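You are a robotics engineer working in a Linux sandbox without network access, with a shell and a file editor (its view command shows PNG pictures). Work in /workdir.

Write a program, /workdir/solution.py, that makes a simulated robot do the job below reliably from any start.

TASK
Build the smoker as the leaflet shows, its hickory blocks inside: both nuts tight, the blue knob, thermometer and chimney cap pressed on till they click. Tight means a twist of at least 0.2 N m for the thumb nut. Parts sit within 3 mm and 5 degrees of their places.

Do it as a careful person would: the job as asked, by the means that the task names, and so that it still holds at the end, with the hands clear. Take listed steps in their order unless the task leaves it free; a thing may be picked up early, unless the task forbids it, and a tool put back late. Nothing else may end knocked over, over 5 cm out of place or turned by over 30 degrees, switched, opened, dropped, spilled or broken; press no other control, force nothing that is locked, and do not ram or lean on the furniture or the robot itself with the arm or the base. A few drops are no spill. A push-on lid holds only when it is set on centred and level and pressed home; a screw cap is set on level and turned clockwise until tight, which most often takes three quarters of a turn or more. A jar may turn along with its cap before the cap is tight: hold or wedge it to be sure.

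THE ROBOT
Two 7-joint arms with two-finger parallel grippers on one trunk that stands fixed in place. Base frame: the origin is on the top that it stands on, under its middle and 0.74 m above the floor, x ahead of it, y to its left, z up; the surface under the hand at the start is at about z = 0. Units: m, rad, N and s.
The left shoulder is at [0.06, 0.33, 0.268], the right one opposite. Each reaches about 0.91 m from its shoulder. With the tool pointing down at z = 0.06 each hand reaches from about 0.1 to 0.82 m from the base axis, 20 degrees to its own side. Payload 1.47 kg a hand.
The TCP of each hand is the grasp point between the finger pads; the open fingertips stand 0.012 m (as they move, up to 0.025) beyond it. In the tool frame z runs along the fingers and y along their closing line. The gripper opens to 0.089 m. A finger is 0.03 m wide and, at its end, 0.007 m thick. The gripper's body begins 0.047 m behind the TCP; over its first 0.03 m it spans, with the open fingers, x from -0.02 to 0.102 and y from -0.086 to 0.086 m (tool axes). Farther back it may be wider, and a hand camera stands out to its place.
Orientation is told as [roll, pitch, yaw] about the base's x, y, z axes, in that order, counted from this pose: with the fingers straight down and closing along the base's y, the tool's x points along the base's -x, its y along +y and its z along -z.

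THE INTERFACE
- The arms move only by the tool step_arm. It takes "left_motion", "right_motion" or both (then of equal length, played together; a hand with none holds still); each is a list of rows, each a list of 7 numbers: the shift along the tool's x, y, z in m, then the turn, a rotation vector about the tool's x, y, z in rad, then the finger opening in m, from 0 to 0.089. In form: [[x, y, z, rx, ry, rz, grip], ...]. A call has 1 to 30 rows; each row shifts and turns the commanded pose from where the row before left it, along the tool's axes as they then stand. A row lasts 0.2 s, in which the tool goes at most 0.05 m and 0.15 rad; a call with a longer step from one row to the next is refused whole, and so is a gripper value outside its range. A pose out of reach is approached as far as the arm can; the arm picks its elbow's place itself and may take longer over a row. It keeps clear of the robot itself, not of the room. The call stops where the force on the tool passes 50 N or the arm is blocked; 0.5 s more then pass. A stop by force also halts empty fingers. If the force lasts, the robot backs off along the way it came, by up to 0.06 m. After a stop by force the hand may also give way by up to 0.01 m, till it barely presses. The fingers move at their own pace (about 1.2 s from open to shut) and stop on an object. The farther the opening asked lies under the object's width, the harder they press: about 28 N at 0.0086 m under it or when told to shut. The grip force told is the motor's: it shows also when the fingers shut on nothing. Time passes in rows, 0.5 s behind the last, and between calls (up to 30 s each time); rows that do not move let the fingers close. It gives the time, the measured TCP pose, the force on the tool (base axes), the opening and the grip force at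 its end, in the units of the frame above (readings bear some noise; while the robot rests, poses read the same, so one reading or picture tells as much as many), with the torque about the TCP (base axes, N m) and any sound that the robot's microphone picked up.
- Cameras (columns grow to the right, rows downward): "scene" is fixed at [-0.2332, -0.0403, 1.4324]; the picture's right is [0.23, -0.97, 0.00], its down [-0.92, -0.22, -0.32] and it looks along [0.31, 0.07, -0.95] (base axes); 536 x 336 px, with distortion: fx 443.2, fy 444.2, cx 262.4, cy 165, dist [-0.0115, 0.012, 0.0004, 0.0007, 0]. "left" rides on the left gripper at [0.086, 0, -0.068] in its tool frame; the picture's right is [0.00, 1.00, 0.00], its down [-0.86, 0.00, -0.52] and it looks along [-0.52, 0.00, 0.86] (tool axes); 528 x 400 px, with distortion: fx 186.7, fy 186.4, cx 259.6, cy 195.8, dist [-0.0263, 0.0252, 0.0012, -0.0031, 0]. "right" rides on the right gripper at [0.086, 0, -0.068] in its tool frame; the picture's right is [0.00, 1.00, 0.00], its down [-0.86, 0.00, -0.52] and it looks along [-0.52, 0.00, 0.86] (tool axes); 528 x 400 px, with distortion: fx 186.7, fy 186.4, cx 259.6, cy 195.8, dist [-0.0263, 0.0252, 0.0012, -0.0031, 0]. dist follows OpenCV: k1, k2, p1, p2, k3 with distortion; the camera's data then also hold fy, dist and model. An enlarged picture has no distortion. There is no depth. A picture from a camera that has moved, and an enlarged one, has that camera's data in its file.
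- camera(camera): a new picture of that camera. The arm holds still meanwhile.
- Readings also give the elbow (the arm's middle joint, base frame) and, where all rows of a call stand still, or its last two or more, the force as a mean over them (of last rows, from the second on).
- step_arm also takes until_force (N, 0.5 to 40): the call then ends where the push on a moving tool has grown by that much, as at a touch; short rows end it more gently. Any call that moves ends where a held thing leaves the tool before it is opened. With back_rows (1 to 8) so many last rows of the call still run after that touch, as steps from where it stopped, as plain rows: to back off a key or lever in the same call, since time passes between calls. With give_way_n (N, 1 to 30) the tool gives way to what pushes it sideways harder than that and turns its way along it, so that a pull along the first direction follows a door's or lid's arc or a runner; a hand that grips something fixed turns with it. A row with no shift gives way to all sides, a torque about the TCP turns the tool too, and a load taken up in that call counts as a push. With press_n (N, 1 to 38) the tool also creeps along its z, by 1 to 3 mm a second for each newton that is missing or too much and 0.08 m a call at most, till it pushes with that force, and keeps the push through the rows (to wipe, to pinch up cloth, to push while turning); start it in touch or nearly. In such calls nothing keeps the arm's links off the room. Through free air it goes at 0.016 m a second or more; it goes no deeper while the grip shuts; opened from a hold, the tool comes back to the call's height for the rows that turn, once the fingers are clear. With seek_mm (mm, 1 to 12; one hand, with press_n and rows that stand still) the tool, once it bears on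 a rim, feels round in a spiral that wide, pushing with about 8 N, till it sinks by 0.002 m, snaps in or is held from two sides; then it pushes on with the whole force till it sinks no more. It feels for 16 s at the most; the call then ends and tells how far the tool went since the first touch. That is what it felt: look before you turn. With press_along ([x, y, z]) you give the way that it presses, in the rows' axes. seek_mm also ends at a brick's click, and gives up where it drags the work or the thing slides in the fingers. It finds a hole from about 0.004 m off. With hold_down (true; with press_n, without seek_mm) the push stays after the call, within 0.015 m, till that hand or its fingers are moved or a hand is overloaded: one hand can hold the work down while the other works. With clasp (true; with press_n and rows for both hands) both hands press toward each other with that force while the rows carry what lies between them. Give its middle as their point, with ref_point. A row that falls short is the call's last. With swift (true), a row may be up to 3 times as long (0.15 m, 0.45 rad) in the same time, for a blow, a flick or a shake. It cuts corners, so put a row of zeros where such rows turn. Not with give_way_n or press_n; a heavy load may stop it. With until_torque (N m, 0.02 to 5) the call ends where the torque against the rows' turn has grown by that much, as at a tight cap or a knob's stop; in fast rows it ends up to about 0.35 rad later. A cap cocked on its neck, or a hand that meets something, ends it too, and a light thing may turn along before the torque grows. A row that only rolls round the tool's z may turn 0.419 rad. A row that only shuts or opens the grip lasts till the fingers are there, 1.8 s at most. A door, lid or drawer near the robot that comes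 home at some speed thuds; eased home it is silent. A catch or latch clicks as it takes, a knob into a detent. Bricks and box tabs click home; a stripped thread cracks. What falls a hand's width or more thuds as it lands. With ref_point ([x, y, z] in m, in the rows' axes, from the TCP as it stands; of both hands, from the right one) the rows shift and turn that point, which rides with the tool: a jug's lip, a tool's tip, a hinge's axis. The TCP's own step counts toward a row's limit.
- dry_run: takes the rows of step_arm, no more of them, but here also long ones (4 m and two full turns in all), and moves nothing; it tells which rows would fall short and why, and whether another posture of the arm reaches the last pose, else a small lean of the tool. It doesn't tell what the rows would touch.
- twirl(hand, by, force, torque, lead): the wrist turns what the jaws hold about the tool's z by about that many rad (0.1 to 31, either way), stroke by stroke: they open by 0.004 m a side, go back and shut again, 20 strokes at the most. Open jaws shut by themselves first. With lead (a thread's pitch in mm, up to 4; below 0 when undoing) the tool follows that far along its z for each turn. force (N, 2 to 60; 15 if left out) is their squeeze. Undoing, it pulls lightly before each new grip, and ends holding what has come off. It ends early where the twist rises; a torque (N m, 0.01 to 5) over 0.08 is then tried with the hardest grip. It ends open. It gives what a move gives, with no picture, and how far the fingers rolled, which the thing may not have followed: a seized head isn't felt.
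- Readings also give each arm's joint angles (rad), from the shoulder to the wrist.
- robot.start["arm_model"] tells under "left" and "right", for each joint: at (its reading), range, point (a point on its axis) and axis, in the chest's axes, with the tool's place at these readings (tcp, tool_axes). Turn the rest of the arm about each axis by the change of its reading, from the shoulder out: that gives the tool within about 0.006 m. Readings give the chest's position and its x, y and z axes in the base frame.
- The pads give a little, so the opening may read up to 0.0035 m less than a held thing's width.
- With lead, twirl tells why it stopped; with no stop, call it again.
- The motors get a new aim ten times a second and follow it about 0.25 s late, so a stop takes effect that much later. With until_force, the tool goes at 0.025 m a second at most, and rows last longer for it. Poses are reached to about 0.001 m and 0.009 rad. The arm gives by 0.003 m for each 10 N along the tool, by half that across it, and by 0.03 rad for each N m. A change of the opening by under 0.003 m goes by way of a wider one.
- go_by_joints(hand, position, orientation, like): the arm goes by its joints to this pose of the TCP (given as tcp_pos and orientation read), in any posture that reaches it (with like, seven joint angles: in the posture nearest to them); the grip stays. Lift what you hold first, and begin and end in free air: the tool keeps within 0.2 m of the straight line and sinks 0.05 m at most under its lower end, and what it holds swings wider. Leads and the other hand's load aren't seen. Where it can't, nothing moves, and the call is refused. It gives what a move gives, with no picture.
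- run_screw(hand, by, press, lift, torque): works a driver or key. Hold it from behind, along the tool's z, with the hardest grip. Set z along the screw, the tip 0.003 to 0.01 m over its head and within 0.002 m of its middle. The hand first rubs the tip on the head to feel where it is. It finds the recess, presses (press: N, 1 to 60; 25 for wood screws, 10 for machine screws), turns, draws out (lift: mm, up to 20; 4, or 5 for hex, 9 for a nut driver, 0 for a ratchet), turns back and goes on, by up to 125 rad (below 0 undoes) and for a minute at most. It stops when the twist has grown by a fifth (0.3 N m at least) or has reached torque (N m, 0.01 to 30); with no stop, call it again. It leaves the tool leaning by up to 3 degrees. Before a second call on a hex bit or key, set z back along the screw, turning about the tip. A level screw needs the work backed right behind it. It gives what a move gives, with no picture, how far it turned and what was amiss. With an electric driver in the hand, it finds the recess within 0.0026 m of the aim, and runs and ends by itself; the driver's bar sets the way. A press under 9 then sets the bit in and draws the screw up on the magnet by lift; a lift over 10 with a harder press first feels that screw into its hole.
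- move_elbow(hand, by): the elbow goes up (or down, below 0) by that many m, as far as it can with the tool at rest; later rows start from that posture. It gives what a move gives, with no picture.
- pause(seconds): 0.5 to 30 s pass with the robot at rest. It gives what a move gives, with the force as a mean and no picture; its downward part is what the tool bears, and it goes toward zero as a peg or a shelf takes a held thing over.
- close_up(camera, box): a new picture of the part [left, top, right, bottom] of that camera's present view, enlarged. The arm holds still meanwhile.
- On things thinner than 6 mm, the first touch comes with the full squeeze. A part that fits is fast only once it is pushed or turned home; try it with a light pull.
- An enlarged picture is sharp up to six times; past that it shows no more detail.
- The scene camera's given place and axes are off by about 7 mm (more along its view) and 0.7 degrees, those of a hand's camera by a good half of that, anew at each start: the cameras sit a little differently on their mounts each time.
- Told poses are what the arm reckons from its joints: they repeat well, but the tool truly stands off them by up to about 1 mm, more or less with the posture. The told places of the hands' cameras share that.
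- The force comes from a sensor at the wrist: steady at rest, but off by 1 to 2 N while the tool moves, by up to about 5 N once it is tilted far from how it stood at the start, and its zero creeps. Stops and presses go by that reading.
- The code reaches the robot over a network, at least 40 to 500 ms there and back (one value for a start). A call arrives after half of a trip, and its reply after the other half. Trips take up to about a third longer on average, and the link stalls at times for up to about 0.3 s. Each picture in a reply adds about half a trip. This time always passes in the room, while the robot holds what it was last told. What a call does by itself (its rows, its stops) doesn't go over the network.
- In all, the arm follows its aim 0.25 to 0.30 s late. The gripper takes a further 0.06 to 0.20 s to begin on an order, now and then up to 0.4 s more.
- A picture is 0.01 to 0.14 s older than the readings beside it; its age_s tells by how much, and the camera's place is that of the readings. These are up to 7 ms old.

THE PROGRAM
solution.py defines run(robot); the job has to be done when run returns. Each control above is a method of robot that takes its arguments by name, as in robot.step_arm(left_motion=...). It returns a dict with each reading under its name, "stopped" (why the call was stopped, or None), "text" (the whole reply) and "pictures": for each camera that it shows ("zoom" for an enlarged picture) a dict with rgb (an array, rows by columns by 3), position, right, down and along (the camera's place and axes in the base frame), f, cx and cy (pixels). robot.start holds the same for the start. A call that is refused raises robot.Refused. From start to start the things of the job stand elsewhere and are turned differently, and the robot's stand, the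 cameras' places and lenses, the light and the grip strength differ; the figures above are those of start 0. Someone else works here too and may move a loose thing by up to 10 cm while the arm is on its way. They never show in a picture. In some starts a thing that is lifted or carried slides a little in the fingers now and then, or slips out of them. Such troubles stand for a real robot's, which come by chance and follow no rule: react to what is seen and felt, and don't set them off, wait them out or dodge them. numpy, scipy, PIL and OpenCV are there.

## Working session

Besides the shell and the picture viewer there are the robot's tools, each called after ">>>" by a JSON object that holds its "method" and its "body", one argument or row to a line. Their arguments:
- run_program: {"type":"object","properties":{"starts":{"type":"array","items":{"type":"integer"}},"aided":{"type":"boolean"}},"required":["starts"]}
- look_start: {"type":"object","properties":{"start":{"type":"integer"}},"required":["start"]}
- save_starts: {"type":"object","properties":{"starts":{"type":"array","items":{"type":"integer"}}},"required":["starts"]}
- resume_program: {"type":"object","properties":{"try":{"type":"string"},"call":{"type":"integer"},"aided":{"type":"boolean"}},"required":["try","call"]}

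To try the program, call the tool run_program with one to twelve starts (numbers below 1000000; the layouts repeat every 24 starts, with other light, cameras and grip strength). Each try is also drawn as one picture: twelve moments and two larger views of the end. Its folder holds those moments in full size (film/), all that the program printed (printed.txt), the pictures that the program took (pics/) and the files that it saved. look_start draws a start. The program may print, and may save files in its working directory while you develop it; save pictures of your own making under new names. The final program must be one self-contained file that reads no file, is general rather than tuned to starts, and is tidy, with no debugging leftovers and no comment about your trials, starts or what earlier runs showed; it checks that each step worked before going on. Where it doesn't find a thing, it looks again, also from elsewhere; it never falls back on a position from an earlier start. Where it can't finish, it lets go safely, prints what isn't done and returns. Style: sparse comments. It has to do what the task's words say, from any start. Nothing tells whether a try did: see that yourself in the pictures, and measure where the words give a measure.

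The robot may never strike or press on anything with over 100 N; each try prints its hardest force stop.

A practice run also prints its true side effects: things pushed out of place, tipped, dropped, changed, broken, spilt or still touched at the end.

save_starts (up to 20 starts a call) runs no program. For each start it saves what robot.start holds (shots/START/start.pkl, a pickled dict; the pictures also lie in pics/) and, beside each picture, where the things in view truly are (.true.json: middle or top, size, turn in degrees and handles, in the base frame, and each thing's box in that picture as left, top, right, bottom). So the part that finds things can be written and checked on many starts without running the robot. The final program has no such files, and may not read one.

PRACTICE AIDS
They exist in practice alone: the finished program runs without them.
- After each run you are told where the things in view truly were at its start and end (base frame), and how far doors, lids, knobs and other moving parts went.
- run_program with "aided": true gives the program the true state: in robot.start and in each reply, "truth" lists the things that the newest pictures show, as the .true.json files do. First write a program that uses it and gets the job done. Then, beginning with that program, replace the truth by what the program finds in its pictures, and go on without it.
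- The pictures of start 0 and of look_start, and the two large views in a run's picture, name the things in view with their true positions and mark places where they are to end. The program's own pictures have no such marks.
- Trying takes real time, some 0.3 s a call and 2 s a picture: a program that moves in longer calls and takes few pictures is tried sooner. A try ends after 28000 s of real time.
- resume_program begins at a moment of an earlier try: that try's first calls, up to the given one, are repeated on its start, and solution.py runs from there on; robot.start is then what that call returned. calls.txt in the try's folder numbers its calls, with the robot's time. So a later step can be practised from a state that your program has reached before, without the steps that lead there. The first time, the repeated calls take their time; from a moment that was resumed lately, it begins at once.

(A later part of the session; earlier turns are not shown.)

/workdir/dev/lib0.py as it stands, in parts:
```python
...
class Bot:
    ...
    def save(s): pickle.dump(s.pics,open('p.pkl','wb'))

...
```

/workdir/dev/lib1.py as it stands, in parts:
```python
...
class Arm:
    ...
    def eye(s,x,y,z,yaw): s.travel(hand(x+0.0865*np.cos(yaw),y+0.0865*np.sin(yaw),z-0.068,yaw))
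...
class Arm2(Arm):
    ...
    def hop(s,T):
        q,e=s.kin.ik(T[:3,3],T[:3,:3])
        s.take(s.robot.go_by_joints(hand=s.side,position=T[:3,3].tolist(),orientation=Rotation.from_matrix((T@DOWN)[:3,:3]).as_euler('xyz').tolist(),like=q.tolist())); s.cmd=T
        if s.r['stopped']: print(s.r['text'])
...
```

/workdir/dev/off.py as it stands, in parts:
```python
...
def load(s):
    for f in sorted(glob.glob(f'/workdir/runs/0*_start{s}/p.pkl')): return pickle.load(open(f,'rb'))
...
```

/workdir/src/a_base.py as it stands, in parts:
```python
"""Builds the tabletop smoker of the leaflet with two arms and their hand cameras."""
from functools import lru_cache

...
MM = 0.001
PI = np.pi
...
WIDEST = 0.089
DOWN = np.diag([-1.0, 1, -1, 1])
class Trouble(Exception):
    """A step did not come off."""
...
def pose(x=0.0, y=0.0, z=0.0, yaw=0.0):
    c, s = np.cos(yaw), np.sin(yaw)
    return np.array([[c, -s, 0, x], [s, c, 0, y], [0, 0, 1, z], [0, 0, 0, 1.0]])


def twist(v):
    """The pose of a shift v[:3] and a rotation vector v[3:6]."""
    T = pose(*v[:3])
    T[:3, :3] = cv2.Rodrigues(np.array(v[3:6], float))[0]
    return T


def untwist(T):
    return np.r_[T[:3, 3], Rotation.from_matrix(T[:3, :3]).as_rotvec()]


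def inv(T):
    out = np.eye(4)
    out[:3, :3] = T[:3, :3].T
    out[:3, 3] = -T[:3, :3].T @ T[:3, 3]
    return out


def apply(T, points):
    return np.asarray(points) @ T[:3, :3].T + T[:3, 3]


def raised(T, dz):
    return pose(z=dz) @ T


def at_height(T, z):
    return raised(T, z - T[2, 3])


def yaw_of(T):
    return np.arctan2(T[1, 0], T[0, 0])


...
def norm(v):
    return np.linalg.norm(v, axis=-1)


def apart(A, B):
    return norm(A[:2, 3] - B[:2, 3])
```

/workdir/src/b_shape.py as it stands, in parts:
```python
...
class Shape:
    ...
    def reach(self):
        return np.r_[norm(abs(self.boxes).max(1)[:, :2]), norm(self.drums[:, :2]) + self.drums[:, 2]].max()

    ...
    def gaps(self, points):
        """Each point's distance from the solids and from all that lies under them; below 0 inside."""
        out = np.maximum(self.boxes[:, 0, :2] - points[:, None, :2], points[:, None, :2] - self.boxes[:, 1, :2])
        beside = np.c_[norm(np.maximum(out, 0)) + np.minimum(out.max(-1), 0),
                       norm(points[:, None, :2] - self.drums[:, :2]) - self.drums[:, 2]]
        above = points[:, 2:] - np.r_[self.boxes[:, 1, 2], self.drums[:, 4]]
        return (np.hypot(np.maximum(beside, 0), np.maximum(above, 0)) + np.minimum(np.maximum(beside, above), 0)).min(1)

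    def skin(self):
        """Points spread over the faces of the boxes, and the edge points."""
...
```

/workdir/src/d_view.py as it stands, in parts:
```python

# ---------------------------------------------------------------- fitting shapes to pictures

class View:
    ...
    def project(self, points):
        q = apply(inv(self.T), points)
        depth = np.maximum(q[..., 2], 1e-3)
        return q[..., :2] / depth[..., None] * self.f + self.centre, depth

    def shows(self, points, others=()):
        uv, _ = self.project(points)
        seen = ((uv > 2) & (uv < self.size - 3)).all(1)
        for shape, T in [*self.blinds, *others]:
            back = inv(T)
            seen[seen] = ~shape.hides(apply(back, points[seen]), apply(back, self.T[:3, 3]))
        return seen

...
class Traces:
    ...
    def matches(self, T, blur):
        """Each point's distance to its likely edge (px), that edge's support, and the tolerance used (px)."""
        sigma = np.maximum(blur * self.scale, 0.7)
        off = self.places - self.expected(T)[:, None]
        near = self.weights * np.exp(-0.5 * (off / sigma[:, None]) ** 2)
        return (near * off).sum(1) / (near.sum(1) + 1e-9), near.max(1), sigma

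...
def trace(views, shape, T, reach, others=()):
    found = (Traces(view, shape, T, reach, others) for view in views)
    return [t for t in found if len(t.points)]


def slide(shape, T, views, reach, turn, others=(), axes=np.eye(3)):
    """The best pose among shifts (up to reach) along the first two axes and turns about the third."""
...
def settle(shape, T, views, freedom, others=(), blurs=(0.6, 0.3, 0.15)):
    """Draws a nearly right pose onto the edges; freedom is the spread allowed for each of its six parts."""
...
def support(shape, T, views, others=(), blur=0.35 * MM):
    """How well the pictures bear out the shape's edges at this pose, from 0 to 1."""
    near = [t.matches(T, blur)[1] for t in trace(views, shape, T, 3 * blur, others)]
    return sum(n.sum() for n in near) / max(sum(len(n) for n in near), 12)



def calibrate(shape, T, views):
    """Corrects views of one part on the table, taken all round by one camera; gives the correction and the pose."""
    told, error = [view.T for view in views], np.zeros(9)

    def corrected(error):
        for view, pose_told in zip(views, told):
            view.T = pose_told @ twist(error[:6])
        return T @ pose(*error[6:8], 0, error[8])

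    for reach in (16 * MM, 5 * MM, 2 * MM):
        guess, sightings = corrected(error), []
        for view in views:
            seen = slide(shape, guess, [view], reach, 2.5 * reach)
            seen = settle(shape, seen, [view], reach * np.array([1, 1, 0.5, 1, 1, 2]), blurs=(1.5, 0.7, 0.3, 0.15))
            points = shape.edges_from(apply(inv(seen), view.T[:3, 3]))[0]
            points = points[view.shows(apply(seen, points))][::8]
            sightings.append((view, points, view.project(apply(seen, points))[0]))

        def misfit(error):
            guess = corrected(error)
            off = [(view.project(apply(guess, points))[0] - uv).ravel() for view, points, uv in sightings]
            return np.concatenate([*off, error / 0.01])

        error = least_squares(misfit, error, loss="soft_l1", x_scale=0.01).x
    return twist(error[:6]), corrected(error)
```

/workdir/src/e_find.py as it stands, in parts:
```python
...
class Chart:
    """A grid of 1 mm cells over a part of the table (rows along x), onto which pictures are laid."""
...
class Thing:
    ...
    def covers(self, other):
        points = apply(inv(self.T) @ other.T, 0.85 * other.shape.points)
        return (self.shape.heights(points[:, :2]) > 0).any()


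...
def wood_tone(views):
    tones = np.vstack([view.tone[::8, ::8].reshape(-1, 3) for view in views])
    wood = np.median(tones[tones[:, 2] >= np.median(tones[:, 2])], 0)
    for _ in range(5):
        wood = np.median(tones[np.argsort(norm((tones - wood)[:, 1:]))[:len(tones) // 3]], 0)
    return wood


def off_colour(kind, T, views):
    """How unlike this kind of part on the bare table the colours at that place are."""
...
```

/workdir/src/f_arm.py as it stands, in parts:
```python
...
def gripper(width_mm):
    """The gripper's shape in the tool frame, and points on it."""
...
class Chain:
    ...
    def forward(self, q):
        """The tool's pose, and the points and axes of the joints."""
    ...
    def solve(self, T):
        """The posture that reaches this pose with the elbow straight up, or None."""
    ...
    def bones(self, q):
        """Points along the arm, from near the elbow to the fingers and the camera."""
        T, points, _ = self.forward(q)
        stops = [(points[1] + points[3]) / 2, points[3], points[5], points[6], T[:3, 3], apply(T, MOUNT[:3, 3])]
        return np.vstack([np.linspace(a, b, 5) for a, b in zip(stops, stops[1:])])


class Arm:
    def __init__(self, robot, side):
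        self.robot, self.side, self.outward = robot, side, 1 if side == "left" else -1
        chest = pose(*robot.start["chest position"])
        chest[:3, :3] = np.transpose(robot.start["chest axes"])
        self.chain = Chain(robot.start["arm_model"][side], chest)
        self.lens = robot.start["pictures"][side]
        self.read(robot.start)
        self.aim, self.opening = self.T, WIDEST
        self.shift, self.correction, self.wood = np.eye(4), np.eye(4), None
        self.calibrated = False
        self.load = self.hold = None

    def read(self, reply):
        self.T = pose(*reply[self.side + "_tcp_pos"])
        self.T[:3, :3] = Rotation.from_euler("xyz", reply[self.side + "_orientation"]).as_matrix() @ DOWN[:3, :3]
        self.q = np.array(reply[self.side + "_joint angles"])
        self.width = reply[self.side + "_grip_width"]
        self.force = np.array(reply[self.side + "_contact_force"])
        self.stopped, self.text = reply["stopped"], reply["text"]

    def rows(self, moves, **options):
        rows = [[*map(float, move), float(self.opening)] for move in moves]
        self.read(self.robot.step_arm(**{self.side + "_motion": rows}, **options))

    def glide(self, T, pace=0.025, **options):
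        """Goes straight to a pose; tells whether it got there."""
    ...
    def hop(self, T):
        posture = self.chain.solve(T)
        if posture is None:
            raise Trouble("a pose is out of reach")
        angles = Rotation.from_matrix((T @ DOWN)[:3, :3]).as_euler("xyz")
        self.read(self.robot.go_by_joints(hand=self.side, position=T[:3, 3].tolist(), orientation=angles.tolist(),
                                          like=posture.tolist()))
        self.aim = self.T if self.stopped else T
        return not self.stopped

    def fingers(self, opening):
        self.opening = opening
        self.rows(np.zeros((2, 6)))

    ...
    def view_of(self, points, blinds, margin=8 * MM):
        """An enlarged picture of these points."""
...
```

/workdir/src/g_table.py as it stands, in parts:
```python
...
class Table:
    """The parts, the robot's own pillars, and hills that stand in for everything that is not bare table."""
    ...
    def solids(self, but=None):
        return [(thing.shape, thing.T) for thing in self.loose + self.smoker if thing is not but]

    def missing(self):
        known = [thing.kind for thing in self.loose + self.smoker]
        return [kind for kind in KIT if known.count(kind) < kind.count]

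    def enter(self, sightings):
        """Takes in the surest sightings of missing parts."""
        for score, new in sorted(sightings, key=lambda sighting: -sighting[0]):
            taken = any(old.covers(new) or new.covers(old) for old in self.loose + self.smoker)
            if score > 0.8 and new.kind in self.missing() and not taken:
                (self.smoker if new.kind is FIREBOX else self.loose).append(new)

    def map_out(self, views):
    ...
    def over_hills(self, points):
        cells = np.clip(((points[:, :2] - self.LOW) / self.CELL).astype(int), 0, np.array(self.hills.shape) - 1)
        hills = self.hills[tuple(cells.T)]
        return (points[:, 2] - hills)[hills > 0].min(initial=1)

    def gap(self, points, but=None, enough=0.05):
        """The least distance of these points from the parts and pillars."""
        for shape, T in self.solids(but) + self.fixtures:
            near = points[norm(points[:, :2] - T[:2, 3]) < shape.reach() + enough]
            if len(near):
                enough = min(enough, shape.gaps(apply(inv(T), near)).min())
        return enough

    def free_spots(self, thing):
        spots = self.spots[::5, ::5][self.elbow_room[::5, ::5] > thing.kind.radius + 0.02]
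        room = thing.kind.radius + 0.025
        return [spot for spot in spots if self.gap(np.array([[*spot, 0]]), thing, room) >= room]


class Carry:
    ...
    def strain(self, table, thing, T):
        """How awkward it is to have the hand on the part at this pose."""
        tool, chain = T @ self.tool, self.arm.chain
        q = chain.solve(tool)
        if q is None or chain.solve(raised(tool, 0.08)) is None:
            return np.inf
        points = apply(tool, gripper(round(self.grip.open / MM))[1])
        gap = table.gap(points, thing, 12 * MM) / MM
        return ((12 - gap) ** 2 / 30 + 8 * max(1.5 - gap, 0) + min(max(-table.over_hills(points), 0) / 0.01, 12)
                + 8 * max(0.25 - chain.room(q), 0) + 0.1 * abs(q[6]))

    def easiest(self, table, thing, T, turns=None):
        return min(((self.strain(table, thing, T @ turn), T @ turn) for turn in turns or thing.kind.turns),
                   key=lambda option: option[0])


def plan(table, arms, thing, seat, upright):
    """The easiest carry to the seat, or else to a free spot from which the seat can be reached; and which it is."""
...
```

```bash
cd /workdir && cat > src/h_job.py <<'E'


# ---------------------------------------------------------------- the job

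# Camera stations: x, y towards the arm's own side, and the lean that turns the view forward.
NEAR_STATIONS = [(0.5, 0.08, 0.26), (0.22, 0.08, 0), (0.38, 0.04, 0), (0.38, 0.24, 0), (0.5, 0.27, 0.26),
                 (0.5, 0.45, 0.26), (0.36, 0.45, 0)]
FAR_STATIONS = [(0.18, 0.62, 0), (0.36, 0.7, 0), (0.48, 0.8, 0.26), (0.5, 0.63, 0.26)]
KIT_SPREAD = 0.55
FREE_SPREAD = 0.85


class Job:
    def __init__(self, robot):
        self.robot = robot
        self.arms = [Arm(robot, "right"), Arm(robot, "left")]
        self.table = Table(self.arms)

    # ---- moving about

    def route(self, arm, goal):
        """The lowest way over everything: poses to go through by the joints, and the postures on the way."""
        points = gripper(round(WIDEST / MM))[1][::3]
        if arm.load:
            points = np.vstack([points, apply(arm.hold, arm.load.shape.points[::3])])
        best = (-np.inf, None, None)
        for level in np.arange(min(arm.aim[2, 3], goal[2, 3]), 0.39, 0.025):
            a, b = (at_height(T, max(T[2, 3], level)) for T in (arm.aim, goal))
            ends = [arm.chain.solve(T) for T in (a, b)]
            if ends[0] is None and level <= arm.aim[2, 3]:
                ends[0] = arm.q
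            if ends[0] is None or ends[1] is None:
                continue
            middle = arm.chain.forward(sum(ends) / 2)[0]
            out = middle[:2, 3] - arm.chain.shoulder[:2]
            middle[:3, 3] = *(arm.chain.shoulder[:2] + 0.33 * out / norm(out)), max(a[2, 3], b[2, 3])
            for poses, stops in (([a, b], ends), ([a, middle, b], [ends[0], arm.chain.solve(middle), ends[1]])):
                if stops[1] is None:
                    continue
                path = np.vstack([np.linspace(p, q, 3 + int(norm(q - p) / 0.2)) for p, q in zip(stops, stops[1:])])
                swept = np.vstack([apply(arm.chain.forward(q)[0], points) for q in path])
                room = min(self.table.gap(swept, arm.load, 0.03), 0.03 + self.table.over_hills(swept) / 3)
                if room >= 0.03:
                    return poses, path
                if room > best[0] + MM:
                    best = room, poses, path
        if best[0] < 0:
            raise Trouble("there is no clear way")
        log("route room", best[0])  #D
        return best[1:]

    def make_way(self, idle, bones):
        def room(q):
            return norm(idle.chain.bones(q)[:, None] - bones).min()

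        if room(idle.q) > 0.22:
            return
        limit = max([0.5] + [idle.outward * thing.T[1, 3] + FREE_SPREAD for thing in self.table.smoker[:1]])
        rests = []
        for bearing in np.radians([0, 18, 36, 54, 72, 90]):
            for radius in (0.4, 0.3):
                T = pose(*idle.chain.shoulder[:2], 0.32, idle.outward * bearing) @ pose(radius, yaw=PI) @ DOWN
                if idle.outward * apply(T, MOUNT[:3, 3])[1] < limit:
                    rests.append((min(room(idle.chain.solve(T)), 0.27) - 0.01 * bearing, T))
        gain, T = max(rests, key=lambda rest: rest[0])
        log("make way", idle.side, room(idle.q), gain, T[:3, 3])  #D
        if gain > room(idle.q):
            self.travel(idle, T, ask=False)

    def travel(self, arm, goal, ask=True):
        poses, path = self.route(arm, goal)
        if poses[0][2, 3] > arm.aim[2, 3] + MM:
            self.went(arm, arm.glide(poses[0]))
        if ask:
            self.make_way(self.arms[arm is self.arms[0]], np.vstack([arm.chain.bones(q) for q in path[1:]]))
        for T in poses[1:]:
            self.went(arm, arm.hop(T))
        if goal[2, 3] < arm.aim[2, 3] - MM:
            self.went(arm, arm.glide(goal))

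    def went(self, arm, arrived):
        if not arrived:
            raise Trouble(f"the {arm.side} arm was stopped: {arm.stopped}")

    def clear_of_all(self, arm, T, points, room):
        """The pose raised until these points of the tool have that much room."""
        for _ in range(30):
            if self.table.gap(apply(T, points), arm.load, room) >= room:
                break
            T = raised(T, 5 * MM)
        return T

    # ---- finding the parts

    def glance(self, arm, stations, height=0.38):
        views = []
        for x, y, lean in stations:
            T = pose(x, y * arm.outward, height, PI) @ twist([0, 0, 0, 0, lean, 0]) @ DOWN @ pose(*-MOUNT[:3, 3])
            try:
                self.travel(arm, T)
            except (Trouble, self.robot.Refused) as trouble:
                log("no station", arm.side, x, y, trouble)  #D
                continue
            views.append(arm.view([108, 0, 412, 230], self.table.fixtures))
        return views

    def by_the_kit(self, arm, stations):
        middle = [thing.T[1, 3] for thing in self.table.smoker[:1]]
        return [s for s in stations if any(abs(s[1] * arm.outward - y) < KIT_SPREAD for y in middle)]

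    def search(self, views, kinds, low=(-0.07, -0.9), high=(0.7, 0.9)):
        chart = Chart(views, low, high)
        sightings = [sighting for kind in kinds for sighting in chart.sightings(kind)]
        self.table.enter(sightings)
        log_search(self, sightings)  #D

    def calibrate(self, arm, survey):
        """Finds how the arm's camera truly sits, from pictures of a large part taken all round."""
        shoulder = arm.chain.shoulder[:2]
        for thing in sorted(self.table.smoker + self.table.loose, key=lambda thing: (
                abs(norm(thing.T[:2, 3] - shoulder) - 0.4) + 0.1 * (thing.kind is not FIREBOX))):
            bearing = np.arctan2(*(thing.T[:2, 3] - shoulder)[::-1])
            views, tools, points = [], [], apply(thing.T, thing.shape.points)
            for turn, aside in ((-2.3, 0.06), (-0.8, -0.06), (0.8, 0.06), (2.3, -0.06)):
                try:
                    self.travel(arm, pose(*thing.T[:2, 3], 0.2, bearing + turn + PI) @ pose(0, aside) @ DOWN)
                except (Trouble, self.robot.Refused):
                    continue
                views.append(arm.view_of(points, self.table.fixtures, 15 * MM))
                tools.append(arm.T)
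            if len(views) < 3:
                continue
            lever = np.vstack([np.c_[-np.eye(2), T[:2, :2]] for T in tools])
            told = np.concatenate([view.T[:2, 3] - T[:2, 3] for view, T in zip(views, tools)])
            shift = pose(*np.linalg.lstsq(lever, told, rcond=None)[0][:2])
            distant = [copy(view) for view in survey if view.shows(points).mean() > 0.8]
            correction, T = calibrate(thing.shape, thing.T, views + distant)
            log("calibration", arm.side, thing.kind.name, untwist(correction) / MM, untwist(shift)[:2] / MM, untwist(shift @ T) / MM, np.array([support(thing.shape, T, [view]) for view in views]))  #D
            if min(support(thing.shape, T, [view]) for view in views) > 0.38:
                arm.shift, arm.correction, arm.calibrated = shift, correction, True
                for view in survey:
                    view.T = shift @ view.T @ correction
                return

    def explore(self):
        views = {}
        for arm in self.arms:
            views[arm] = self.glance(arm, NEAR_STATIONS)
            arm.wood = wood_tone(views[arm])
            for view in views[arm]:
                view.wood = arm.wood
        self.search(sum(views.values(), []), [FIREBOX, BODY, LID, DRIP_PAN, WOOD_PAN])
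        for arm in self.arms:
            views[arm] += self.glance(arm, self.by_the_kit(arm, FAR_STATIONS))
            self.calibrate(arm, views[arm])
        self.table.loose, self.table.smoker = [], []
        self.search(sum(views.values(), []), KIT)
        self.table.map_out(sum(views.values(), []))
        log_explored(self, sum(views.values(), []))  #D
        for aside in (0.06, -0.05):
            if self.table.missing():
                self.search_anew(aside)

    def search_anew(self, aside):
        views = []
        for arm in self.arms:
            stations = [(x - aside / 2, y - abs(aside), lean) for x, y, lean in NEAR_STATIONS] + FAR_STATIONS
            views += self.glance(arm, self.by_the_kit(arm, stations) or stations[:3], 0.35)
        self.search(views, self.table.missing())

    def search_near(self, thing):
        """Looks for a loose part around the place where it was last."""
        self.table.loose.remove(thing)
        x, y = thing.T[:2, 3]
        for arm in sorted(self.arms, key=lambda arm: abs(norm(thing.T[:2, 3] - arm.chain.shoulder[:2]) - 0.3)):
            stations = [(min(x + dx, 0.5), (y + dy) * arm.outward, 0.26 * (x + dx > 0.5))
                        for dx, dy in ((0.14, -0.07), (0.04, 0), (0.14, 0.07))]
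            views = self.glance(arm, self.by_the_kit(arm, stations), 0.35)
            self.search(views, [thing.kind], (x - 0.25, y - 0.25), (x + 0.25, y + 0.25))
            if thing.kind not in self.table.missing():
                return
        self.search_anew(0.03)

    def measure(self, arm, thing, freedom, reach=8 * MM):
        """The part's pose in a new picture, and how well the picture bears it out."""
        shape, others = thing.shape, self.table.solids(thing)
        views = [arm.view_of(apply(thing.T, shape.points), self.table.fixtures + others, reach + 4 * MM)]
        T = slide(shape, thing.T, views, reach, 0.05 * bool(thing.kind.period))
        T = settle(shape, T, views, freedom, blurs=(1, 0.5, 0.25, 0.15))
        log_fit("measure", thing, T, views)  #D
        return T, support(shape, T, views), views

    def measure_load(self, arm):
        """Finds how the part sits in the fingers."""
        thing = arm.load
        thing.T = arm.T @ arm.hold
        views = [arm.view_of(apply(thing.T, thing.shape.points), [])]
        closing = abs(arm.hold[1, :3])
        freedom = np.r_[(1 - 0.8 * closing) * MM, 0.01 + 0.02 * closing] * [1, 1, 1, 1, 1, bool(thing.kind.period)]
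        T = settle(thing.shape, thing.T, views, freedom, blurs=(1, 0.5, 0.25, 0.15))
        log_fit("load", thing, T, views)  #D
        thing.T, arm.hold = T, inv(arm.T) @ T

    # ---- handling the parts

    def pick(self, carry, thing):
        arm, thing.T = carry.arm, carry.source
        self.travel(arm, raised(thing.T @ carry.tool, 0.07))
        arm.fingers(carry.grip.open)
        T, borne, views = self.measure(arm, thing, LYING)
        if borne - off_colour(thing.kind, T, views) < 0.2:
            raise Trouble(f"the {thing.kind.name} is not where it was")
        thing.T = T
        self.went(arm, arm.glide(raised(T @ carry.tool, 0.045)))
        self.went(arm, arm.glide(T @ carry.tool, until_force=8))
        arm.fingers(0)
        log("gripped", arm.width / MM, arm.force, untwist(inv(T @ carry.tool) @ arm.T) / MM)  #D
        if abs(arm.width - carry.grip.width + MM) > 3.5 * MM:
            raise Trouble(f"the fingers missed the {thing.kind.name}")
        arm.load, arm.hold = thing, inv(carry.tool)
        self.went(arm, arm.glide(raised(arm.aim, 0.03), pace=0.015))

    def put(self, carry, base=None, fastening=None):
        arm, thing, goal = carry.arm, carry.arm.load, carry.target
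        tool = goal @ inv(arm.hold)
        points = np.vstack([gripper(round(carry.grip.width / MM))[1], apply(arm.hold, thing.shape.skin())])
        back = max(apply(arm.hold, thing.shape.points)[:, 0].max() - 0.025, 0) * (thing.kind is LID)
        look = self.clear_of_all(arm, raised(tool, 0.02), points, 0.015)
        self.travel(arm, look @ pose(-1.5 * back, 0, -back))
        self.measure_load(arm)
        if base:
            T, borne, _ = self.measure(arm, base, np.array([3 * MM, 3 * MM, MM, 0.002, 0.002, 0.1]))
            move = T @ inv(base.T)
            goal = move @ goal
            for part in self.table.smoker:
                part.T = move @ part.T
        tool = goal @ inv(arm.hold)
        self.went(arm, arm.glide(at_height(tool, look[2, 3])))
        arm.glide(raised(tool, -12 * MM), until_force=5)
        log("touch", untwist(inv(goal) @ arm.T @ arm.hold) / MM, arm.force, said(arm))  #D
        if fastening == "click":
            for force in (10, 18, 26, 34):
                arm.rows(np.zeros((5, 6)), press_n=force, press_along=(-arm.T[2, :3]).tolist())
                log("press", force, untwist(inv(goal) @ arm.T @ arm.hold) / MM, arm.force, said(arm))  #D
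                if "click" in arm.text:
                    break
            arm.aim = arm.T
        if fastening == "thread":
            for _ in range(4):
                arm.read(self.robot.twirl(hand=arm.side, by=25, torque=0.3, lead=1.25))
                log("twirl", untwist(inv(goal) @ arm.T @ arm.hold) / MM, arm.force, said(arm))  #D
                if "twist" in arm.text or arm.stopped:
                    break
            arm.aim = arm.T
        thing.T = arm.T @ arm.hold
        arm.fingers(carry.grip.open)
        arm.load = None
        arm.glide(raised(arm.aim, 0.07))
        T, borne, _ = self.measure(arm, thing, np.array([3 * MM, 3 * MM, MM, 0.01, 0.01, 0.1]), 4 * MM)
        log("placed", untwist(inv(goal) @ T) / MM)  #D
        thing.T = T

    def mount(self, step):
        base = next(thing for thing in self.table.smoker if thing.kind is step.base)
        thing = min((thing for thing in self.table.loose if thing.kind is step.kind), key=lambda thing: apart(thing.T, base.T))
        for _ in range(3):
            seat = base.T @ step.seat
            carry, direct = plan(self.table, [arm for arm in self.arms if arm.calibrated], thing, seat,
                                 step.fastening == "thread")
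            log_plan(self, thing, carry, direct)  #D
            self.pick(carry, thing)
            if direct:
                self.put(carry, base, step.fastening)
                thing.T = thing.T @ inv(carry.target) @ seat
                self.table.loose.remove(thing)
                self.table.smoker.append(thing)
                return
            self.put(carry)


def run(robot):
    job = Job(robot)
    job = start_hook(job)  #D
    job.explore()
    for step in STEPS[len(job.table.smoker) - 1:]:
        step_hook(job)  #D
        job.mount(step)
E
sed -i 's/^from functools import lru_cache/from copy import copy\nfrom functools import lru_cache/' src/a_base.py
cat > dev/hooks.py <<'E'


import pickle, time, os, re
from PIL import Image
np.set_printoptions(suppress=True, linewidth=250, precision=2)
DEV = dict(n=0, calls=0, t=0.0, t0=time.time(), job=None)
OPT = eval(open('/workdir/dev/opt.txt').read())
def log(*a):
    print('[%d %.0f %.0f]' % (DEV['calls'], DEV['t'], time.time() - DEV['t0']), *[np.round(x, 1) if isinstance(x, np.ndarray) and abs(x).max(initial=0) > 2 else round(float(x), 3) if isinstance(x, (float, np.floating)) else x for x in a])
def said(arm):
    return [l for l in arm.text.split('\n') if l and not l.startswith(('left_', 'right_', 'chest', 'time'))]
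class Counting:
    def __init__(s, r): s.r = r; s.start = r.start; s.Refused = r.Refused
    def __getattr__(s, n):
        def f(**k):
            DEV['calls'] += 1
            r = getattr(s.r, n)(**k); DEV['t'] = r.get('time_s', DEV['t'])
            if n in ('step_arm', 'go_by_joints') and re.search('thud|crack|slid|left the', r['text']): log('NOTE', [l for l in r['text'].split('\n') if l and not l.startswith(('left_', 'right_', 'chest', 'time'))])
            return r
        return f
def overlay(v, items, scale=1):
    im = v.rgb.copy()
    for shape, T in items:
        for t in trace([v], shape, T, 0.001):
            uv = v.project(apply(T, t.points))[0]; n = t.matches(T, 0.00035)[1]
            for q, k in zip(uv, n): cv2.circle(im, (int(q[0] * 16), int(q[1] * 16)), 16, (0, 255, 0) if k > 0.4 else (255, 0, 255), -1, cv2.LINE_AA, 4)
    return im
def pack(v): return dict(rgb=v.rgb, f=v.f, centre=v.centre, T=v.T, wood=v.wood, blinds=[(s.boxes, s.drums, T) for s, T in v.blinds])
def log_fit(tag, thing, T, views):
    DEV['n'] += 1; name = 'fit%03d_%s_%s' % (DEV['n'], tag, thing.kind.name.replace(' ', '_'))
    log(' ', name, untwist(inv(thing.T) @ T) / MM, 'sup', support(thing.shape, T, views), 'col', off_colour(thing.kind, T, views))
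    Image.fromarray(overlay(views[-1], [(thing.shape, T)])).save(name + '.jpg', quality=90)
    pickle.dump(dict(views=[pack(v) for v in views], T0=thing.T, T=T, kind=thing.kind.name, arms=[(a.side, a.T, a.width, a.hold if a.load else None) for a in DEV['job'].arms]), open(name + '.pkl', 'wb'))
def log_search(job, sightings):
    things = job.table.loose + job.table.smoker
    log('search', ' '.join('%s %.2f' % (t.kind.name, s) for s, t in sightings if t in things), '| rest', ' '.join('%s %.2f' % (t.kind.name, s) for s, t in sorted(sightings, key=lambda x: -x[0]) if t not in things and s > 0.7 and not any(o.covers(t) or t.covers(o) for o in things)), '| missing', [k.name for k in job.table.missing()])
def log_explored(job, views):
    pickle.dump([pack(v) for v in views], open('survey.pkl', 'wb'))
def log_plan(job, thing, c, direct):
    log('PLAN', thing.kind.name, thing.T[:2, 3].round(3).tolist(), c.arm.side, 'lean', round(np.degrees(c.lean)), 'w', c.grip.width, 'direct' if direct else 'RELAY', c.strain(job.table, thing, c.source), c.strain(job.table, thing, c.target))
def step_hook(job):
    t = job.table; n = len(t.smoker) - 1
    pickle.dump(dict(calls=DEV['calls'], loose=[(x.kind.name, x.T) for x in t.loose], smoker=[(x.kind.name, x.T) for x in t.smoker], hills=t.hills, room=t.elbow_room,
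                     arms=[{k: getattr(a, k) for k in ('aim', 'opening', 'shift', 'correction', 'wood', 'calibrated')} for a in job.arms]), open('state%02d.pkl' % n, 'wb'))
    log('STEP', n)
    if n >= OPT.get('stop', 99): raise SystemExit
def start_hook(job):
    DEV['job'] = job
    job.robot = Counting(job.robot)
    for a in job.arms: a.robot = job.robot
    if job.robot.start.get('time_s', 1) > 0.5:
        s = pickle.load(open(OPT['state'], 'rb')); K = {k.name: k for k in KIT}; t = job.table
        t.loose = [Thing(K[n], T) for n, T in s['loose']]; t.smoker = [Thing(K[n], T) for n, T in s['smoker']]; t.hills, t.elbow_room = s['hills'], s['room']
        for a, d in zip(job.arms, s['arms']): a.__dict__.update(d)
        job.explore = lambda: None; DEV['calls'] += s['calls'] + 1
    return job
plain_run = run
def run(robot):
    if robot.start.get('time_s', 1) > 0.5:
        first = pickle.load(open(os.path.dirname(OPT['state']) + '/first.pkl', 'rb'))
        robot.start = {**robot.pause(seconds=0.5), 'arm_model': first['arm_model'], 'pictures': first['pictures']}
    pickle.dump({k: robot.start[k] for k in ('arm_model', 'pictures')}, open('first.pkl', 'wb'))
    try: plain_run(robot)
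    except SystemExit: pass
E
echo "{}" > dev/opt.txt
cat > dev/build.sh <<'E'
#!/bin/bash
# build.sh [final]
cd /workdir
if [ "$1" = final ]; then cat src/*.py | grep -v '#D$' > solution.py; else cat src/*.py dev/hooks.py > solution.py; fi
python3 -c "import ast;ast.parse(open('solution.py').read())" && wc -l solution.py
E
chmod +x dev/build.sh; dev/build.sh; python3 -c "import solution"
```

```text
1207 solution.py
```

>>> {"method": "run_program", "body": {
  "starts": [0],
  "aided": true
}}

```text
start 0: the program crashed; ended at 100 s after 48 calls; force stops 0; side effects: none; picture: runs/012_start0/film.png
truly, at the start (base frame, m): smoker firebox middle [0.288, 0.025, 0.024], turned -90.0 degrees; wood pan middle [0.419, -0.105, 0.009], turned -94.0 degrees; hickory block middle [0.281, 0.172, 0.014], turned 176.0 degrees; hickory block middle [0.24, -0.163, 0.014], turned -173.0 degrees; hickory block middle [0.086, -0.135, 0.014], turned 155.0 degrees; hickory block middle [0.468, 0.096, 0.014], turned -44.0 degrees; smoker body middle [0.355, -0.289, 0.035], turned 12.0 degrees; drip pan middle [0.513, -0.075, 0.015], turned -90.0 degrees; half grate middle [0.437, 0.366, 0.012], turned -178.0 degrees; half grate middle [0.463, 0.228, 0.012], turned -38.0 degrees; smoker lid middle [0.282, 0.332, 0.033], turned -97.0 degrees; handle spacer middle [0.083, 0.226, 0.01], turned 60.0 degrees; wooden handle bar middle [0.623, -0.21, 0.006], turned 131.0 degrees; chimney pipe middle [0.419, 0.013, 0.028], turned -25.0 degrees; thumb nut middle [0.544, 0.339, 0.008], turned -179.0 degrees; thumb nut middle [0.556, 0.398, 0.008], turned -68.0 degrees
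truly, at the end (base frame, m): smoker firebox middle [0.288, 0.025, 0.024], turned -90.0 degrees; wood pan middle [0.419, -0.105, 0.009], turned -94.0 degrees; hickory block middle [0.281, 0.172, 0.014], turned 176.0 degrees; hickory block middle [0.24, -0.163, 0.014], turned -173.0 degrees; hickory block middle [0.086, -0.135, 0.014], turned 155.0 degrees; hickory block middle [0.468, 0.096, 0.014], turned -44.0 degrees; smoker body middle [0.355, -0.289, 0.035], turned 12.0 degrees; drip pan middle [0.513, -0.075, 0.015], turned -90.0 degrees; half grate middle [0.437, 0.366, 0.012], turned -178.0 degrees; half grate middle [0.463, 0.228, 0.012], turned -38.0 degrees; smoker lid middle [0.282, 0.332, 0.033], turned -97.0 degrees; handle spacer middle [0.083, 0.226, 0.01], turned 60.0 degrees; handle spacer middle [0.063, 0.15, 0.01], turned 124.0 degrees; wooden handle bar middle [0.623, -0.21, 0.006], turned 131.0 degrees; chimney pipe middle [0.419, 0.013, 0.028], turned -25.0 degrees; thumb nut middle [0.544, 0.339, 0.008], turned -179.0 degrees
[28 40 58] search firebox 1.07 body 0.94 lid 1.34 drip pan 1.35 wood pan 1.21 | rest  | missing ['grate', 'bar', 'pipe', 'thermometer', 'cap', 'knob', 'nut', 'spacer', 'block']
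[36 58 81] calibration right firebox [ 4.2  1.5 -1.   1.1 -2.9 -6.1] [0.16 0.74] [  310.1    24.7     0.      0.      0.  -1573.2] [0.7  0.69 0.7  0.72]
[36 58 82] make way right 0.12 0.27 [ 0.46 -0.33  0.32]
[45 78 106] calibration left firebox [-0.2 -0.9 -0.9  3.   0.9  3.1] [0.23 0.45] [  310.7    24.3     0.      0.      0.  -1572.7] [0.68 0.73 0.71 0.68]
[45 78 120] search firebox 1.26 body 1.38 lid 1.32 drip pan 1.55 wood pan 1.42 grate 1.46 grate 1.45 bar 1.09 pipe 1.62 thermometer 1.43 cap 1.37 knob 1.42 nut 1.68 nut 1.65 spacer 1.48 spacer 1.48 block 1.24 block 1.22 block 1.30 block 1.20 | rest  | missing []
[45 78 120] STEP 0
[45 78 122] PLAN knob [0.101, -0.227] left lean 10 w 0.026 direct 0.061 1.977
[46 98 139] make way right 0.102 0.111 [ 0.35 -0.42  0.32]
Traceback (most recent call last):
  File "solution.py", line 1206, in run
    try: plain_run(robot)
         ~~~~~~~~~^^^^^^^
  File "solution.py", line 1143, in run
    job.mount(step)
    ~~~~~~~~~^^^^^^
  File "solution.py", line 1127, in mount
    self.pick(carry, thing)
    ~~~~~~~~~^^^^^^^^^^^^^^
  File "solution.py", line 1064, in pick
    self.travel(arm, raised(thing.T @ carry.tool, 0.07))
    ~~~~~~~~~~~^^^^^^^^^^^^^^^^^^^^^^^^^^^^^^^^^^^^^^^^^
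  File "solution.py", line 933, in travel
    self.went(arm, arm.hop(T))
                   ~~~~~~~^^^
  File "solution.py", line 719, in hop
    self.read(self.robot.go_by_joints(hand=self.side, position=T[:3, 3].tolist(), orientation=angles.tolist(),
              ~~~~~~~~~~~~~~~~~~~~~~~^^^^^^^^^^^^^^^^^^^^^^^^^^^^^^^^^^^^^^^^^^^^^^^^^^^^^^^^^^^^^^^^^^^^^^^^^
  File "solution.py", line 1160, in f
    r = getattr(s.r, n)(**k); DEV['t'] = r.get('time_s', DEV['t'])
Refused: it found no way there; nothing moved
```

```bash
cd /workdir && cat > dev/probe.py <<'E'


def dry(arm,Ts):
    rows=[];A=arm.aim
    for B in Ts: rows.append([*map(float,untwist(inv(A)@B)),0.04]); A=B
    r=arm.robot.dry_run(**{arm.side+'_motion':rows}); return r
def run(robot):
    job=Job(robot); R,L=job.arms
    R.hop(pose(0.06,-0.33,0.32,-0.6)@pose(0.4,yaw=PI)@DOWN); L.fingers(0.04)
    def tool(base,bear,r,lean,yaw=0,z=0.03):
        return pose(0.06,base,z,bear)@pose(r,yaw=PI)@twist([0,0,0,0,-lean,0])@pose(yaw=yaw)@DOWN
    first=True
    for bear in (0.8,1.5):
        L.hop(tool(-0.33,1.2,0.25,0,PI,0.2))
        for lean in(0,0.17,0.35):
            for yaw in(PI/2,PI):
                r=dry(L,[tool(-0.33,bear,x,lean,yaw) for x in(0.22,0.19,0.17,0.15,0.13,0.11,0.09)])
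                if first: print(list(r)); first=False
                print('other',bear,lean,round(yaw,1),r['text'][:230])
    for bear in (0,1.5):
        L.hop(tool(0.33,bear,0.3,0,0,0.25))
        for lean in(0,0.17,0.35,0.52,0.7):
            xs=(0.22,0.19,0.17,0.15,0.13,0.11,0.09)
            r=dry(L,[tool(0.33,bear,x,lean) for x in xs])
            print('own',bear,lean,[int(L.chain.solve(tool(0.33,bear,x,lean)) is not None) for x in xs],r['text'][:230])
E
cat src/*.py dev/hooks.py dev/probe.py > solution.py
```

```text
(no output)
```

>>> {"method": "run_program", "body": {
  "starts": [0],
  "aided": true
}}

```text
start 0: the program ran to its end; ended at 24 s after 28 calls; force stops 0; side effects: none; picture: runs/013_start0/film.png
truly, at the start (base frame, m): smoker firebox middle [0.288, 0.025, 0.024], turned -90.0 degrees; wood pan middle [0.419, -0.105, 0.009], turned -94.0 degrees; hickory block middle [0.281, 0.172, 0.014], turned 176.0 degrees; hickory block middle [0.24, -0.163, 0.014], turned -173.0 degrees; hickory block middle [0.086, -0.135, 0.014], turned 155.0 degrees; hickory block middle [0.468, 0.096, 0.014], turned -44.0 degrees; smoker body middle [0.355, -0.289, 0.035], turned 12.0 degrees; drip pan middle [0.513, -0.075, 0.015], turned -90.0 degrees; half grate middle [0.437, 0.366, 0.012], turned -178.0 degrees; half grate middle [0.463, 0.228, 0.012], turned -38.0 degrees; smoker lid middle [0.282, 0.332, 0.033], turned -97.0 degrees; handle spacer middle [0.083, 0.226, 0.01], turned 60.0 degrees; wooden handle bar middle [0.623, -0.21, 0.006], turned 131.0 degrees; chimney pipe middle [0.419, 0.013, 0.028], turned -25.0 degrees; thumb nut middle [0.544, 0.339, 0.008], turned -179.0 degrees; thumb nut middle [0.556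, 0.398, 0.008], turned -68.0 degrees
truly, at the end (base frame, m): smoker firebox middle [0.288, 0.025, 0.024], turned -90.0 degrees; wood pan middle [0.419, -0.105, 0.009], turned -94.0 degrees; hickory block middle [0.281, 0.172, 0.014], turned 176.0 degrees; hickory block middle [0.24, -0.163, 0.014], turned -173.0 degrees; hickory block middle [0.086, -0.135, 0.014], turned 155.0 degrees; hickory block middle [0.468, 0.096, 0.014], turned -44.0 degrees; smoker body middle [0.355, -0.289, 0.035], turned 12.0 degrees; drip pan middle [0.513, -0.075, 0.015], turned -90.0 degrees; half grate middle [0.437, 0.366, 0.012], turned -178.0 degrees; half grate middle [0.463, 0.228, 0.012], turned -38.0 degrees; smoker lid middle [0.282, 0.332, 0.033], turned -97.0 degrees; handle spacer middle [0.083, 0.226, 0.01], turned 60.0 degrees; wooden handle bar middle [0.623, -0.21, 0.006], turned 131.0 degrees; chimney pipe middle [0.419, 0.013, 0.028], turned -25.0 degrees; thumb nut middle [0.544, 0.339, 0.008], turned -179.0 degrees; thumb nut middle [0.556, 0.398, 0.008], turned -68.0 degrees
he last pose from here)
other 1.5 0.17 1.6 left hand would fall short: row 6, 7 (row 6: the arm would meet the robot's body; short by 0.019 m and 0.0 rad; no clear posture reaches the last pose from here)
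other 1.5 0.17 3.1 left hand would fall short: row 4, 5, 6, 7 (row 4: the arm would meet the robot's body; short by 0.008 m and 0.0 rad; no clear posture reaches the last pose from here)
other 1.5 0.35 1.6 left hand would fall short: row 6, 7 (row 6: the arm would meet the robot's body; short by 0.004 m and 0.0 rad; no clear posture reaches the last pose from here)
other 1.5 0.35 3.1 left hand would fall short: row 5, 6, 7 (row 5: the arm would meet the robot's body; short by 0.008 m and 0.0 rad; no clear posture reaches the last pose from here; it does with the tool turned by [-0.524, 0.035, 0.0] rad about th
own 0 0 [1, 0, 0, 0, 0, 0, 0] left hand would fall short: row 3, 4, 5, 6, 7 (row 3: joint 4 at its end (1 is at the shoulder); short by 0.01 m and 0.0 rad; no clear posture reaches the last pose from here)
own 0 0.17 [1, 1, 0, 0, 0, 0, 0] left hand would fall short: row 5, 6, 7 (row 5: the arm would meet the robot's body; short by 0.018 m and 0.0 rad; no clear posture reaches the last pose from here)
own 0 0.35 [1, 1, 1, 1, 1, 0, 0] left hand would fall short: row 7 (row 7: the arm would meet the robot's body; short by 0.008 m and 0.0 rad; no clear posture reaches the last pose from here)
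own 0 0.52 [1, 1, 1, 1, 1, 1, 1] left hand would fall short: row 7 (row 7: the arm would meet the robot's body; short by 0.008 m and 0.0 rad; no clear posture reaches the last pose from here)
own 0 0.7 [1, 1, 1, 1, 1, 1, 1] left hand would fall short: row 7 (row 7: the arm would meet the robot's body; short by 0.01 m and 0.0 rad; no clear posture reaches the last pose from here)
own 1.5 0 [1, 0, 0, 0, 0, 0, 0] left hand would fall short: row 3, 4, 5, 6, 7 (row 3: joint 4 at its end (1 is at the shoulder); short by 0.01 m and 0.0 rad; no clear posture reaches the last pose from here; it does with the tool turned by [-0.401, -0.349, 0.0] 
own 1.5 0.17 [1, 1, 0, 0, 0, 0, 0] left hand would fall short: row 6, 7 (row 6: joint 2, 4 at its end (1 is at the shoulder); short by 0.02 m and 0.0 rad; no clear posture reaches the last pose from here; it does with the tool turned by [-0.192, -0.175, 0.035] rad 
own 1.5 0.35 [1, 1, 1, 1, 1, 0, 0] every row is in reach
own 1.5 0.52 [1, 1, 1, 1, 1, 1, 1] every row is in reach
own 1.5 0.7 [1, 1, 1, 1, 1, 1, 1] every row is in reach
```

```bash
cd /workdir && grep other runs/013_start0/printed.txt | cut -c1-130 | sed 's/left hand would fall short//; s/the arm would meet//'
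```

```text
other 0.8 0 1.6 : row 4, 5, 6, 7 (row 4:  the other arm; short by 0.022 m and 0.0 rad;
other 0.8 0 3.1 : row 1, 2, 3, 4, 5, 6, 7 (row 1:  the other arm; short by 0.184 m and
other 0.8 0.17 1.6 : row 5, 6, 7 (row 5:  the other arm; short by 0.01 m and 0.0 rad; 
other 0.8 0.17 3.1 : row 1, 2, 3, 4, 5, 6, 7 (row 1:  the other arm; short by 0.175 m 
other 0.8 0.35 1.6 : row 6, 7 (row 6:  the robot's body; short by 0.015 m and 0.0 rad;
other 0.8 0.35 3.1 : row 5, 6, 7 (row 5:  the robot's body; short by 0.01 m and 0.0 ra
other 1.5 0 1.6 : row 4, 5, 6, 7 (row 4:  the other arm; short by 0.013 m and 0.0 rad;
other 1.5 0 3.1 : row 3, 4, 5, 6, 7 (row 3:  the robot's body; short by 0.004 m and 0.
other 1.5 0.17 1.6 : row 6, 7 (row 6:  the robot's body; short by 0.019 m and 0.0 rad;
other 1.5 0.17 3.1 : row 4, 5, 6, 7 (row 4:  the robot's body; short by 0.008 m and 0.
other 1.5 0.35 1.6 : row 6, 7 (row 6:  the robot's body; short by 0.004 m and 0.0 rad;
other 1.5 0.35 3.1 : row 5, 6, 7 (row 5:  the robot's body; short by 0.008 m and 0.0 r
```

```bash
cd /workdir && python3 - <<'E'
import re
def sub(f,a,b):
    s=open(f).read(); assert s.count(a)==1,(f,a,s.count(a)); open(f,'w').write(s.replace(a,b))
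open('dev/ed.py','w').write('''def sub(f,a,b):
    import glob
    f=glob.glob('/workdir/src/'+f+'*')[0] if len(f)==1 else f
    s=open(f).read(); assert s.count(a)==1,(f,a,s.count(a)); open(f,'w').write(s.replace(a,b))
def between(f,a,b,new):
    import glob
    f=glob.glob('/workdir/src/'+f+'*')[0] if len(f)==1 else f
    s=open(f).read(); assert s.count(a)==1,(f,a,s.count(a)); i=s.index(a); j=s.index(b,i+1) if b else len(s); open(f,'w').write(s[:i]+new+s[j:])
''')
exec(open('dev/ed.py').read())
sub('a','def yaw_of(T):','''def backed(T, distance):
    return T @ pose(z=-distance)


def yaw_of(T):''')
between('g','        """The least distance of these','    def free_spots','''        """The least distance of these points from the parts, and from the margin that the robot keeps to itself."""
        for solids, margin in ((self.solids(but), 0), (self.fixtures, 0.015)):
            for shape, T in solids:
                near = points[norm(points[:, :2] - T[:2, 3]) < shape.reach() + enough + margin]
                if len(near):
                    enough = min(enough, shape.gaps(apply(inv(T), near)).min() - margin)
        return enough

''')
between('g','        if q is None or chain.solve(raised(tool, 0.08))','    def easiest','''        if q is None or chain.solve(backed(raised(tool, 0.03), 0.07)) is None:
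            return np.inf
        points = apply(tool, gripper(round(self.grip.open / MM))[1])
        other_shoulder = chain.shoulder[:2] * [1, -1]
        room = min(norm(points[points[:, 2] > 0.11, :2] - other_shoulder).min(initial=1) - 0.125,
                   norm(chain.bones(q)[:15, :2] - other_shoulder).min() - 0.175)
        if room < 0:
            return np.inf
        gap = table.gap(points, thing, 12 * MM) / MM
        return ((12 - gap) ** 2 / 30 + 8 * max(1.5 - gap, 0) + min(max(-table.over_hills(points), 0) / 0.01, 12)
                + 8 * max(0.25 - chain.room(q), 0) + 30 * max(0.07 - room, 0) + 0.1 * abs(q[6]))

''')
sub('h','a, b = (at_height(T, max(T[2, 3], level)) for T in (arm.aim, goal))','a, b = (backed(T, max(level - T[2, 3], 0) / -T[2, 2]) for T in (arm.aim, goal))')
sub('h','for radius in (0.4, 0.3):','for radius in (0.4, 0.3, 0.48):')
sub('h','self.travel(arm, raised(thing.T @ carry.tool, 0.07))','self.travel(arm, backed(thing.T @ carry.tool, 0.07))')
sub('h','arm.glide(raised(T @ carry.tool, 0.045))','arm.glide(backed(T @ carry.tool, 0.045))')
sub('h','''                if idle.outward * apply(T, MOUNT[:3, 3])[1] < limit:''','''                camera = apply(T, MOUNT[:3, 3])
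                if camera[0] < 0.56 and idle.outward * camera[1] < limit:''')
E
dev/build.sh
```

```text
1218 solution.py
```

>>> {"method": "run_program", "body": {
  "starts": [0],
  "aided": true
}}

```text
start 0: the program crashed; ended at 175 s after 92 calls; force stops 0; side effects: none; picture: runs/014_start0/film.png
truly, at the start (base frame, m): smoker firebox middle [0.288, 0.025, 0.024], turned -90.0 degrees; wood pan middle [0.419, -0.105, 0.009], turned -94.0 degrees; hickory block middle [0.281, 0.172, 0.014], turned 176.0 degrees; hickory block middle [0.24, -0.163, 0.014], turned -173.0 degrees; hickory block middle [0.086, -0.135, 0.014], turned 155.0 degrees; hickory block middle [0.468, 0.096, 0.014], turned -44.0 degrees; smoker body middle [0.355, -0.289, 0.035], turned 12.0 degrees; drip pan middle [0.513, -0.075, 0.015], turned -90.0 degrees; half grate middle [0.437, 0.366, 0.012], turned -178.0 degrees; half grate middle [0.463, 0.228, 0.012], turned -38.0 degrees; smoker lid middle [0.282, 0.332, 0.033], turned -97.0 degrees; handle spacer middle [0.083, 0.226, 0.01], turned 60.0 degrees; wooden handle bar middle [0.623, -0.21, 0.006], turned 131.0 degrees; chimney pipe middle [0.419, 0.013, 0.028], turned -25.0 degrees; thumb nut middle [0.544, 0.339, 0.008], turned -179.0 degrees; thumb nut middle [0.556, 0.398, 0.008], turned -68.0 degrees
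truly, at the end (base frame, m): smoker firebox middle [0.288, 0.025, 0.024], turned -90.0 degrees; wood pan middle [0.31, 0.024, 0.023], turned -90.0 degrees; hickory block middle [0.339, 0.169, 0.014], turned 175.0 degrees; hickory block middle [0.24, -0.163, 0.014], turned -173.0 degrees; hickory block middle [0.086, -0.135, 0.014], turned 155.0 degrees; hickory block middle [0.468, 0.096, 0.014], turned -44.0 degrees; smoker body middle [0.355, -0.289, 0.035], turned 12.0 degrees; drip pan middle [0.513, -0.075, 0.015], turned -90.0 degrees; half grate middle [0.437, 0.366, 0.012], turned -178.0 degrees; half grate middle [0.463, 0.228, 0.012], turned -38.0 degrees; smoker lid middle [0.282, 0.332, 0.033], turned -97.0 degrees; handle spacer middle [0.083, 0.226, 0.01], turned 60.0 degrees; wooden handle bar middle [0.623, -0.21, 0.006], turned 131.0 degrees; chimney pipe middle [0.419, 0.013, 0.028], turned -25.0 degrees; thumb nut middle [0.544, 0.339, 0.008], turned -179.0 degrees; thumb nut middle [0.556, 0.398, 0.008], turned -68.0 degrees
18 [-3.2  2.8  7.   8.4 -3.8  3. ] [-3.4 -1.2 17.5] ["right joints allow a turn about the tool's z of: [3.84, -2.269]"]
[63 124 184] press 26 [-5.3  4.1  0.4 10.9 -3.8  2.6] [-9.1 -3.7 27.6] ["right joints allow a turn about the tool's z of: [3.84, -2.269]"]
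[64 126 187] press 34 [ -4.7   3.9  -1.1   8.4 -10.8   1.1] [-8.1 -5.1 32.7] ["right joints allow a turn about the tool's z of: [3.84, -2.269]"]
[67 130 194]   fit004_measure_knob [ 4.   5.5 -0.8  9.3 -9.1 -2.9] sup 0.482 col 0.905
[67 130 194] placed [ -0.7   9.5  -1.8  17.7 -19.9  -1.9]
[67 130 194] STEP 1
[67 130 194] PLAN wood pan [0.42, -0.105] left lean 0 w 0.054 direct 0.077 1.981
[67 130 194] make way right 0.202 0.267 [ 0.44 -0.45  0.32]
[71 139 207]   fit005_measure_wood_pan [ 0.68 -0.56 -0.    0.    0.    0.75] sup 0.813 col 0.012
[74 145 214] gripped 54.0 [0.1 0.2 0.2] [ 0.  -0.1  0.  -2.  -2.  -1.9]
[79 151 225]   fit006_load_wood_pan [-0.1 -0.1  0.1  2.9  0.4 -0.7] sup 0.816 col 0.031
[80 151 227]   fit007_measure_firebox [ 0.5  0.4 -0.3  1.5 -2.1 -1. ] sup 0.803 col 0.006
[82 156 233] touch [-0.2 -0.3 -0.5  3.9 -2.4  2.6] [0.5 0.1 0.6] ["left joints allow a turn about the tool's z of: [2.443, -3.84]", "stopped in row 2 (left hand): the force on the tool changed by as much as was asked; the commanded pose now lies on the row's line, as far along as the tool got"]
[85 159 238]   fit008_measure_wood_pan [-0.4  0.3  0.6  3.9  5.5  1.6] sup 0.807 col 0.089
[85 159 238] placed [-0.6 -0.   0.1  7.8  3.1  4.2]
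[85 159 238] STEP 2
[85 159 238] PLAN block [0.282, 0.171] right lean 0 w 0.044 direct 0.122 2.151
[85 159 238] make way left 0.021 0.267 [0.44 0.45 0.32]
[89 169 250]   fit009_measure_block [ 0.53 -0.18 -0.   -0.    0.   -0.77] sup 0.687 col 0.014
[92 175 258] gripped 0.0 [-0.8  0.1  0.6] [-0.33  0.07 -0.31  0.   -2.    1.57]
Traceback (most recent call last):
  File "solution.py", line 1217, in run
    try: plain_run(robot)
         ~~~~~~~~~^^^^^^^
  File "solution.py", line 1154, in run
    job.mount(step)
    ~~~~~~~~~^^^^^^
  File "solution.py", line 1138, in mount
    self.pick(carry, thing)
    ~~~~~~~~~^^^^^^^^^^^^^^
  File "solution.py", line 1086, in pick
    raise Trouble(f"the fingers missed the {thing.kind.name}")
<run_path>.Trouble: the fingers missed the block
```

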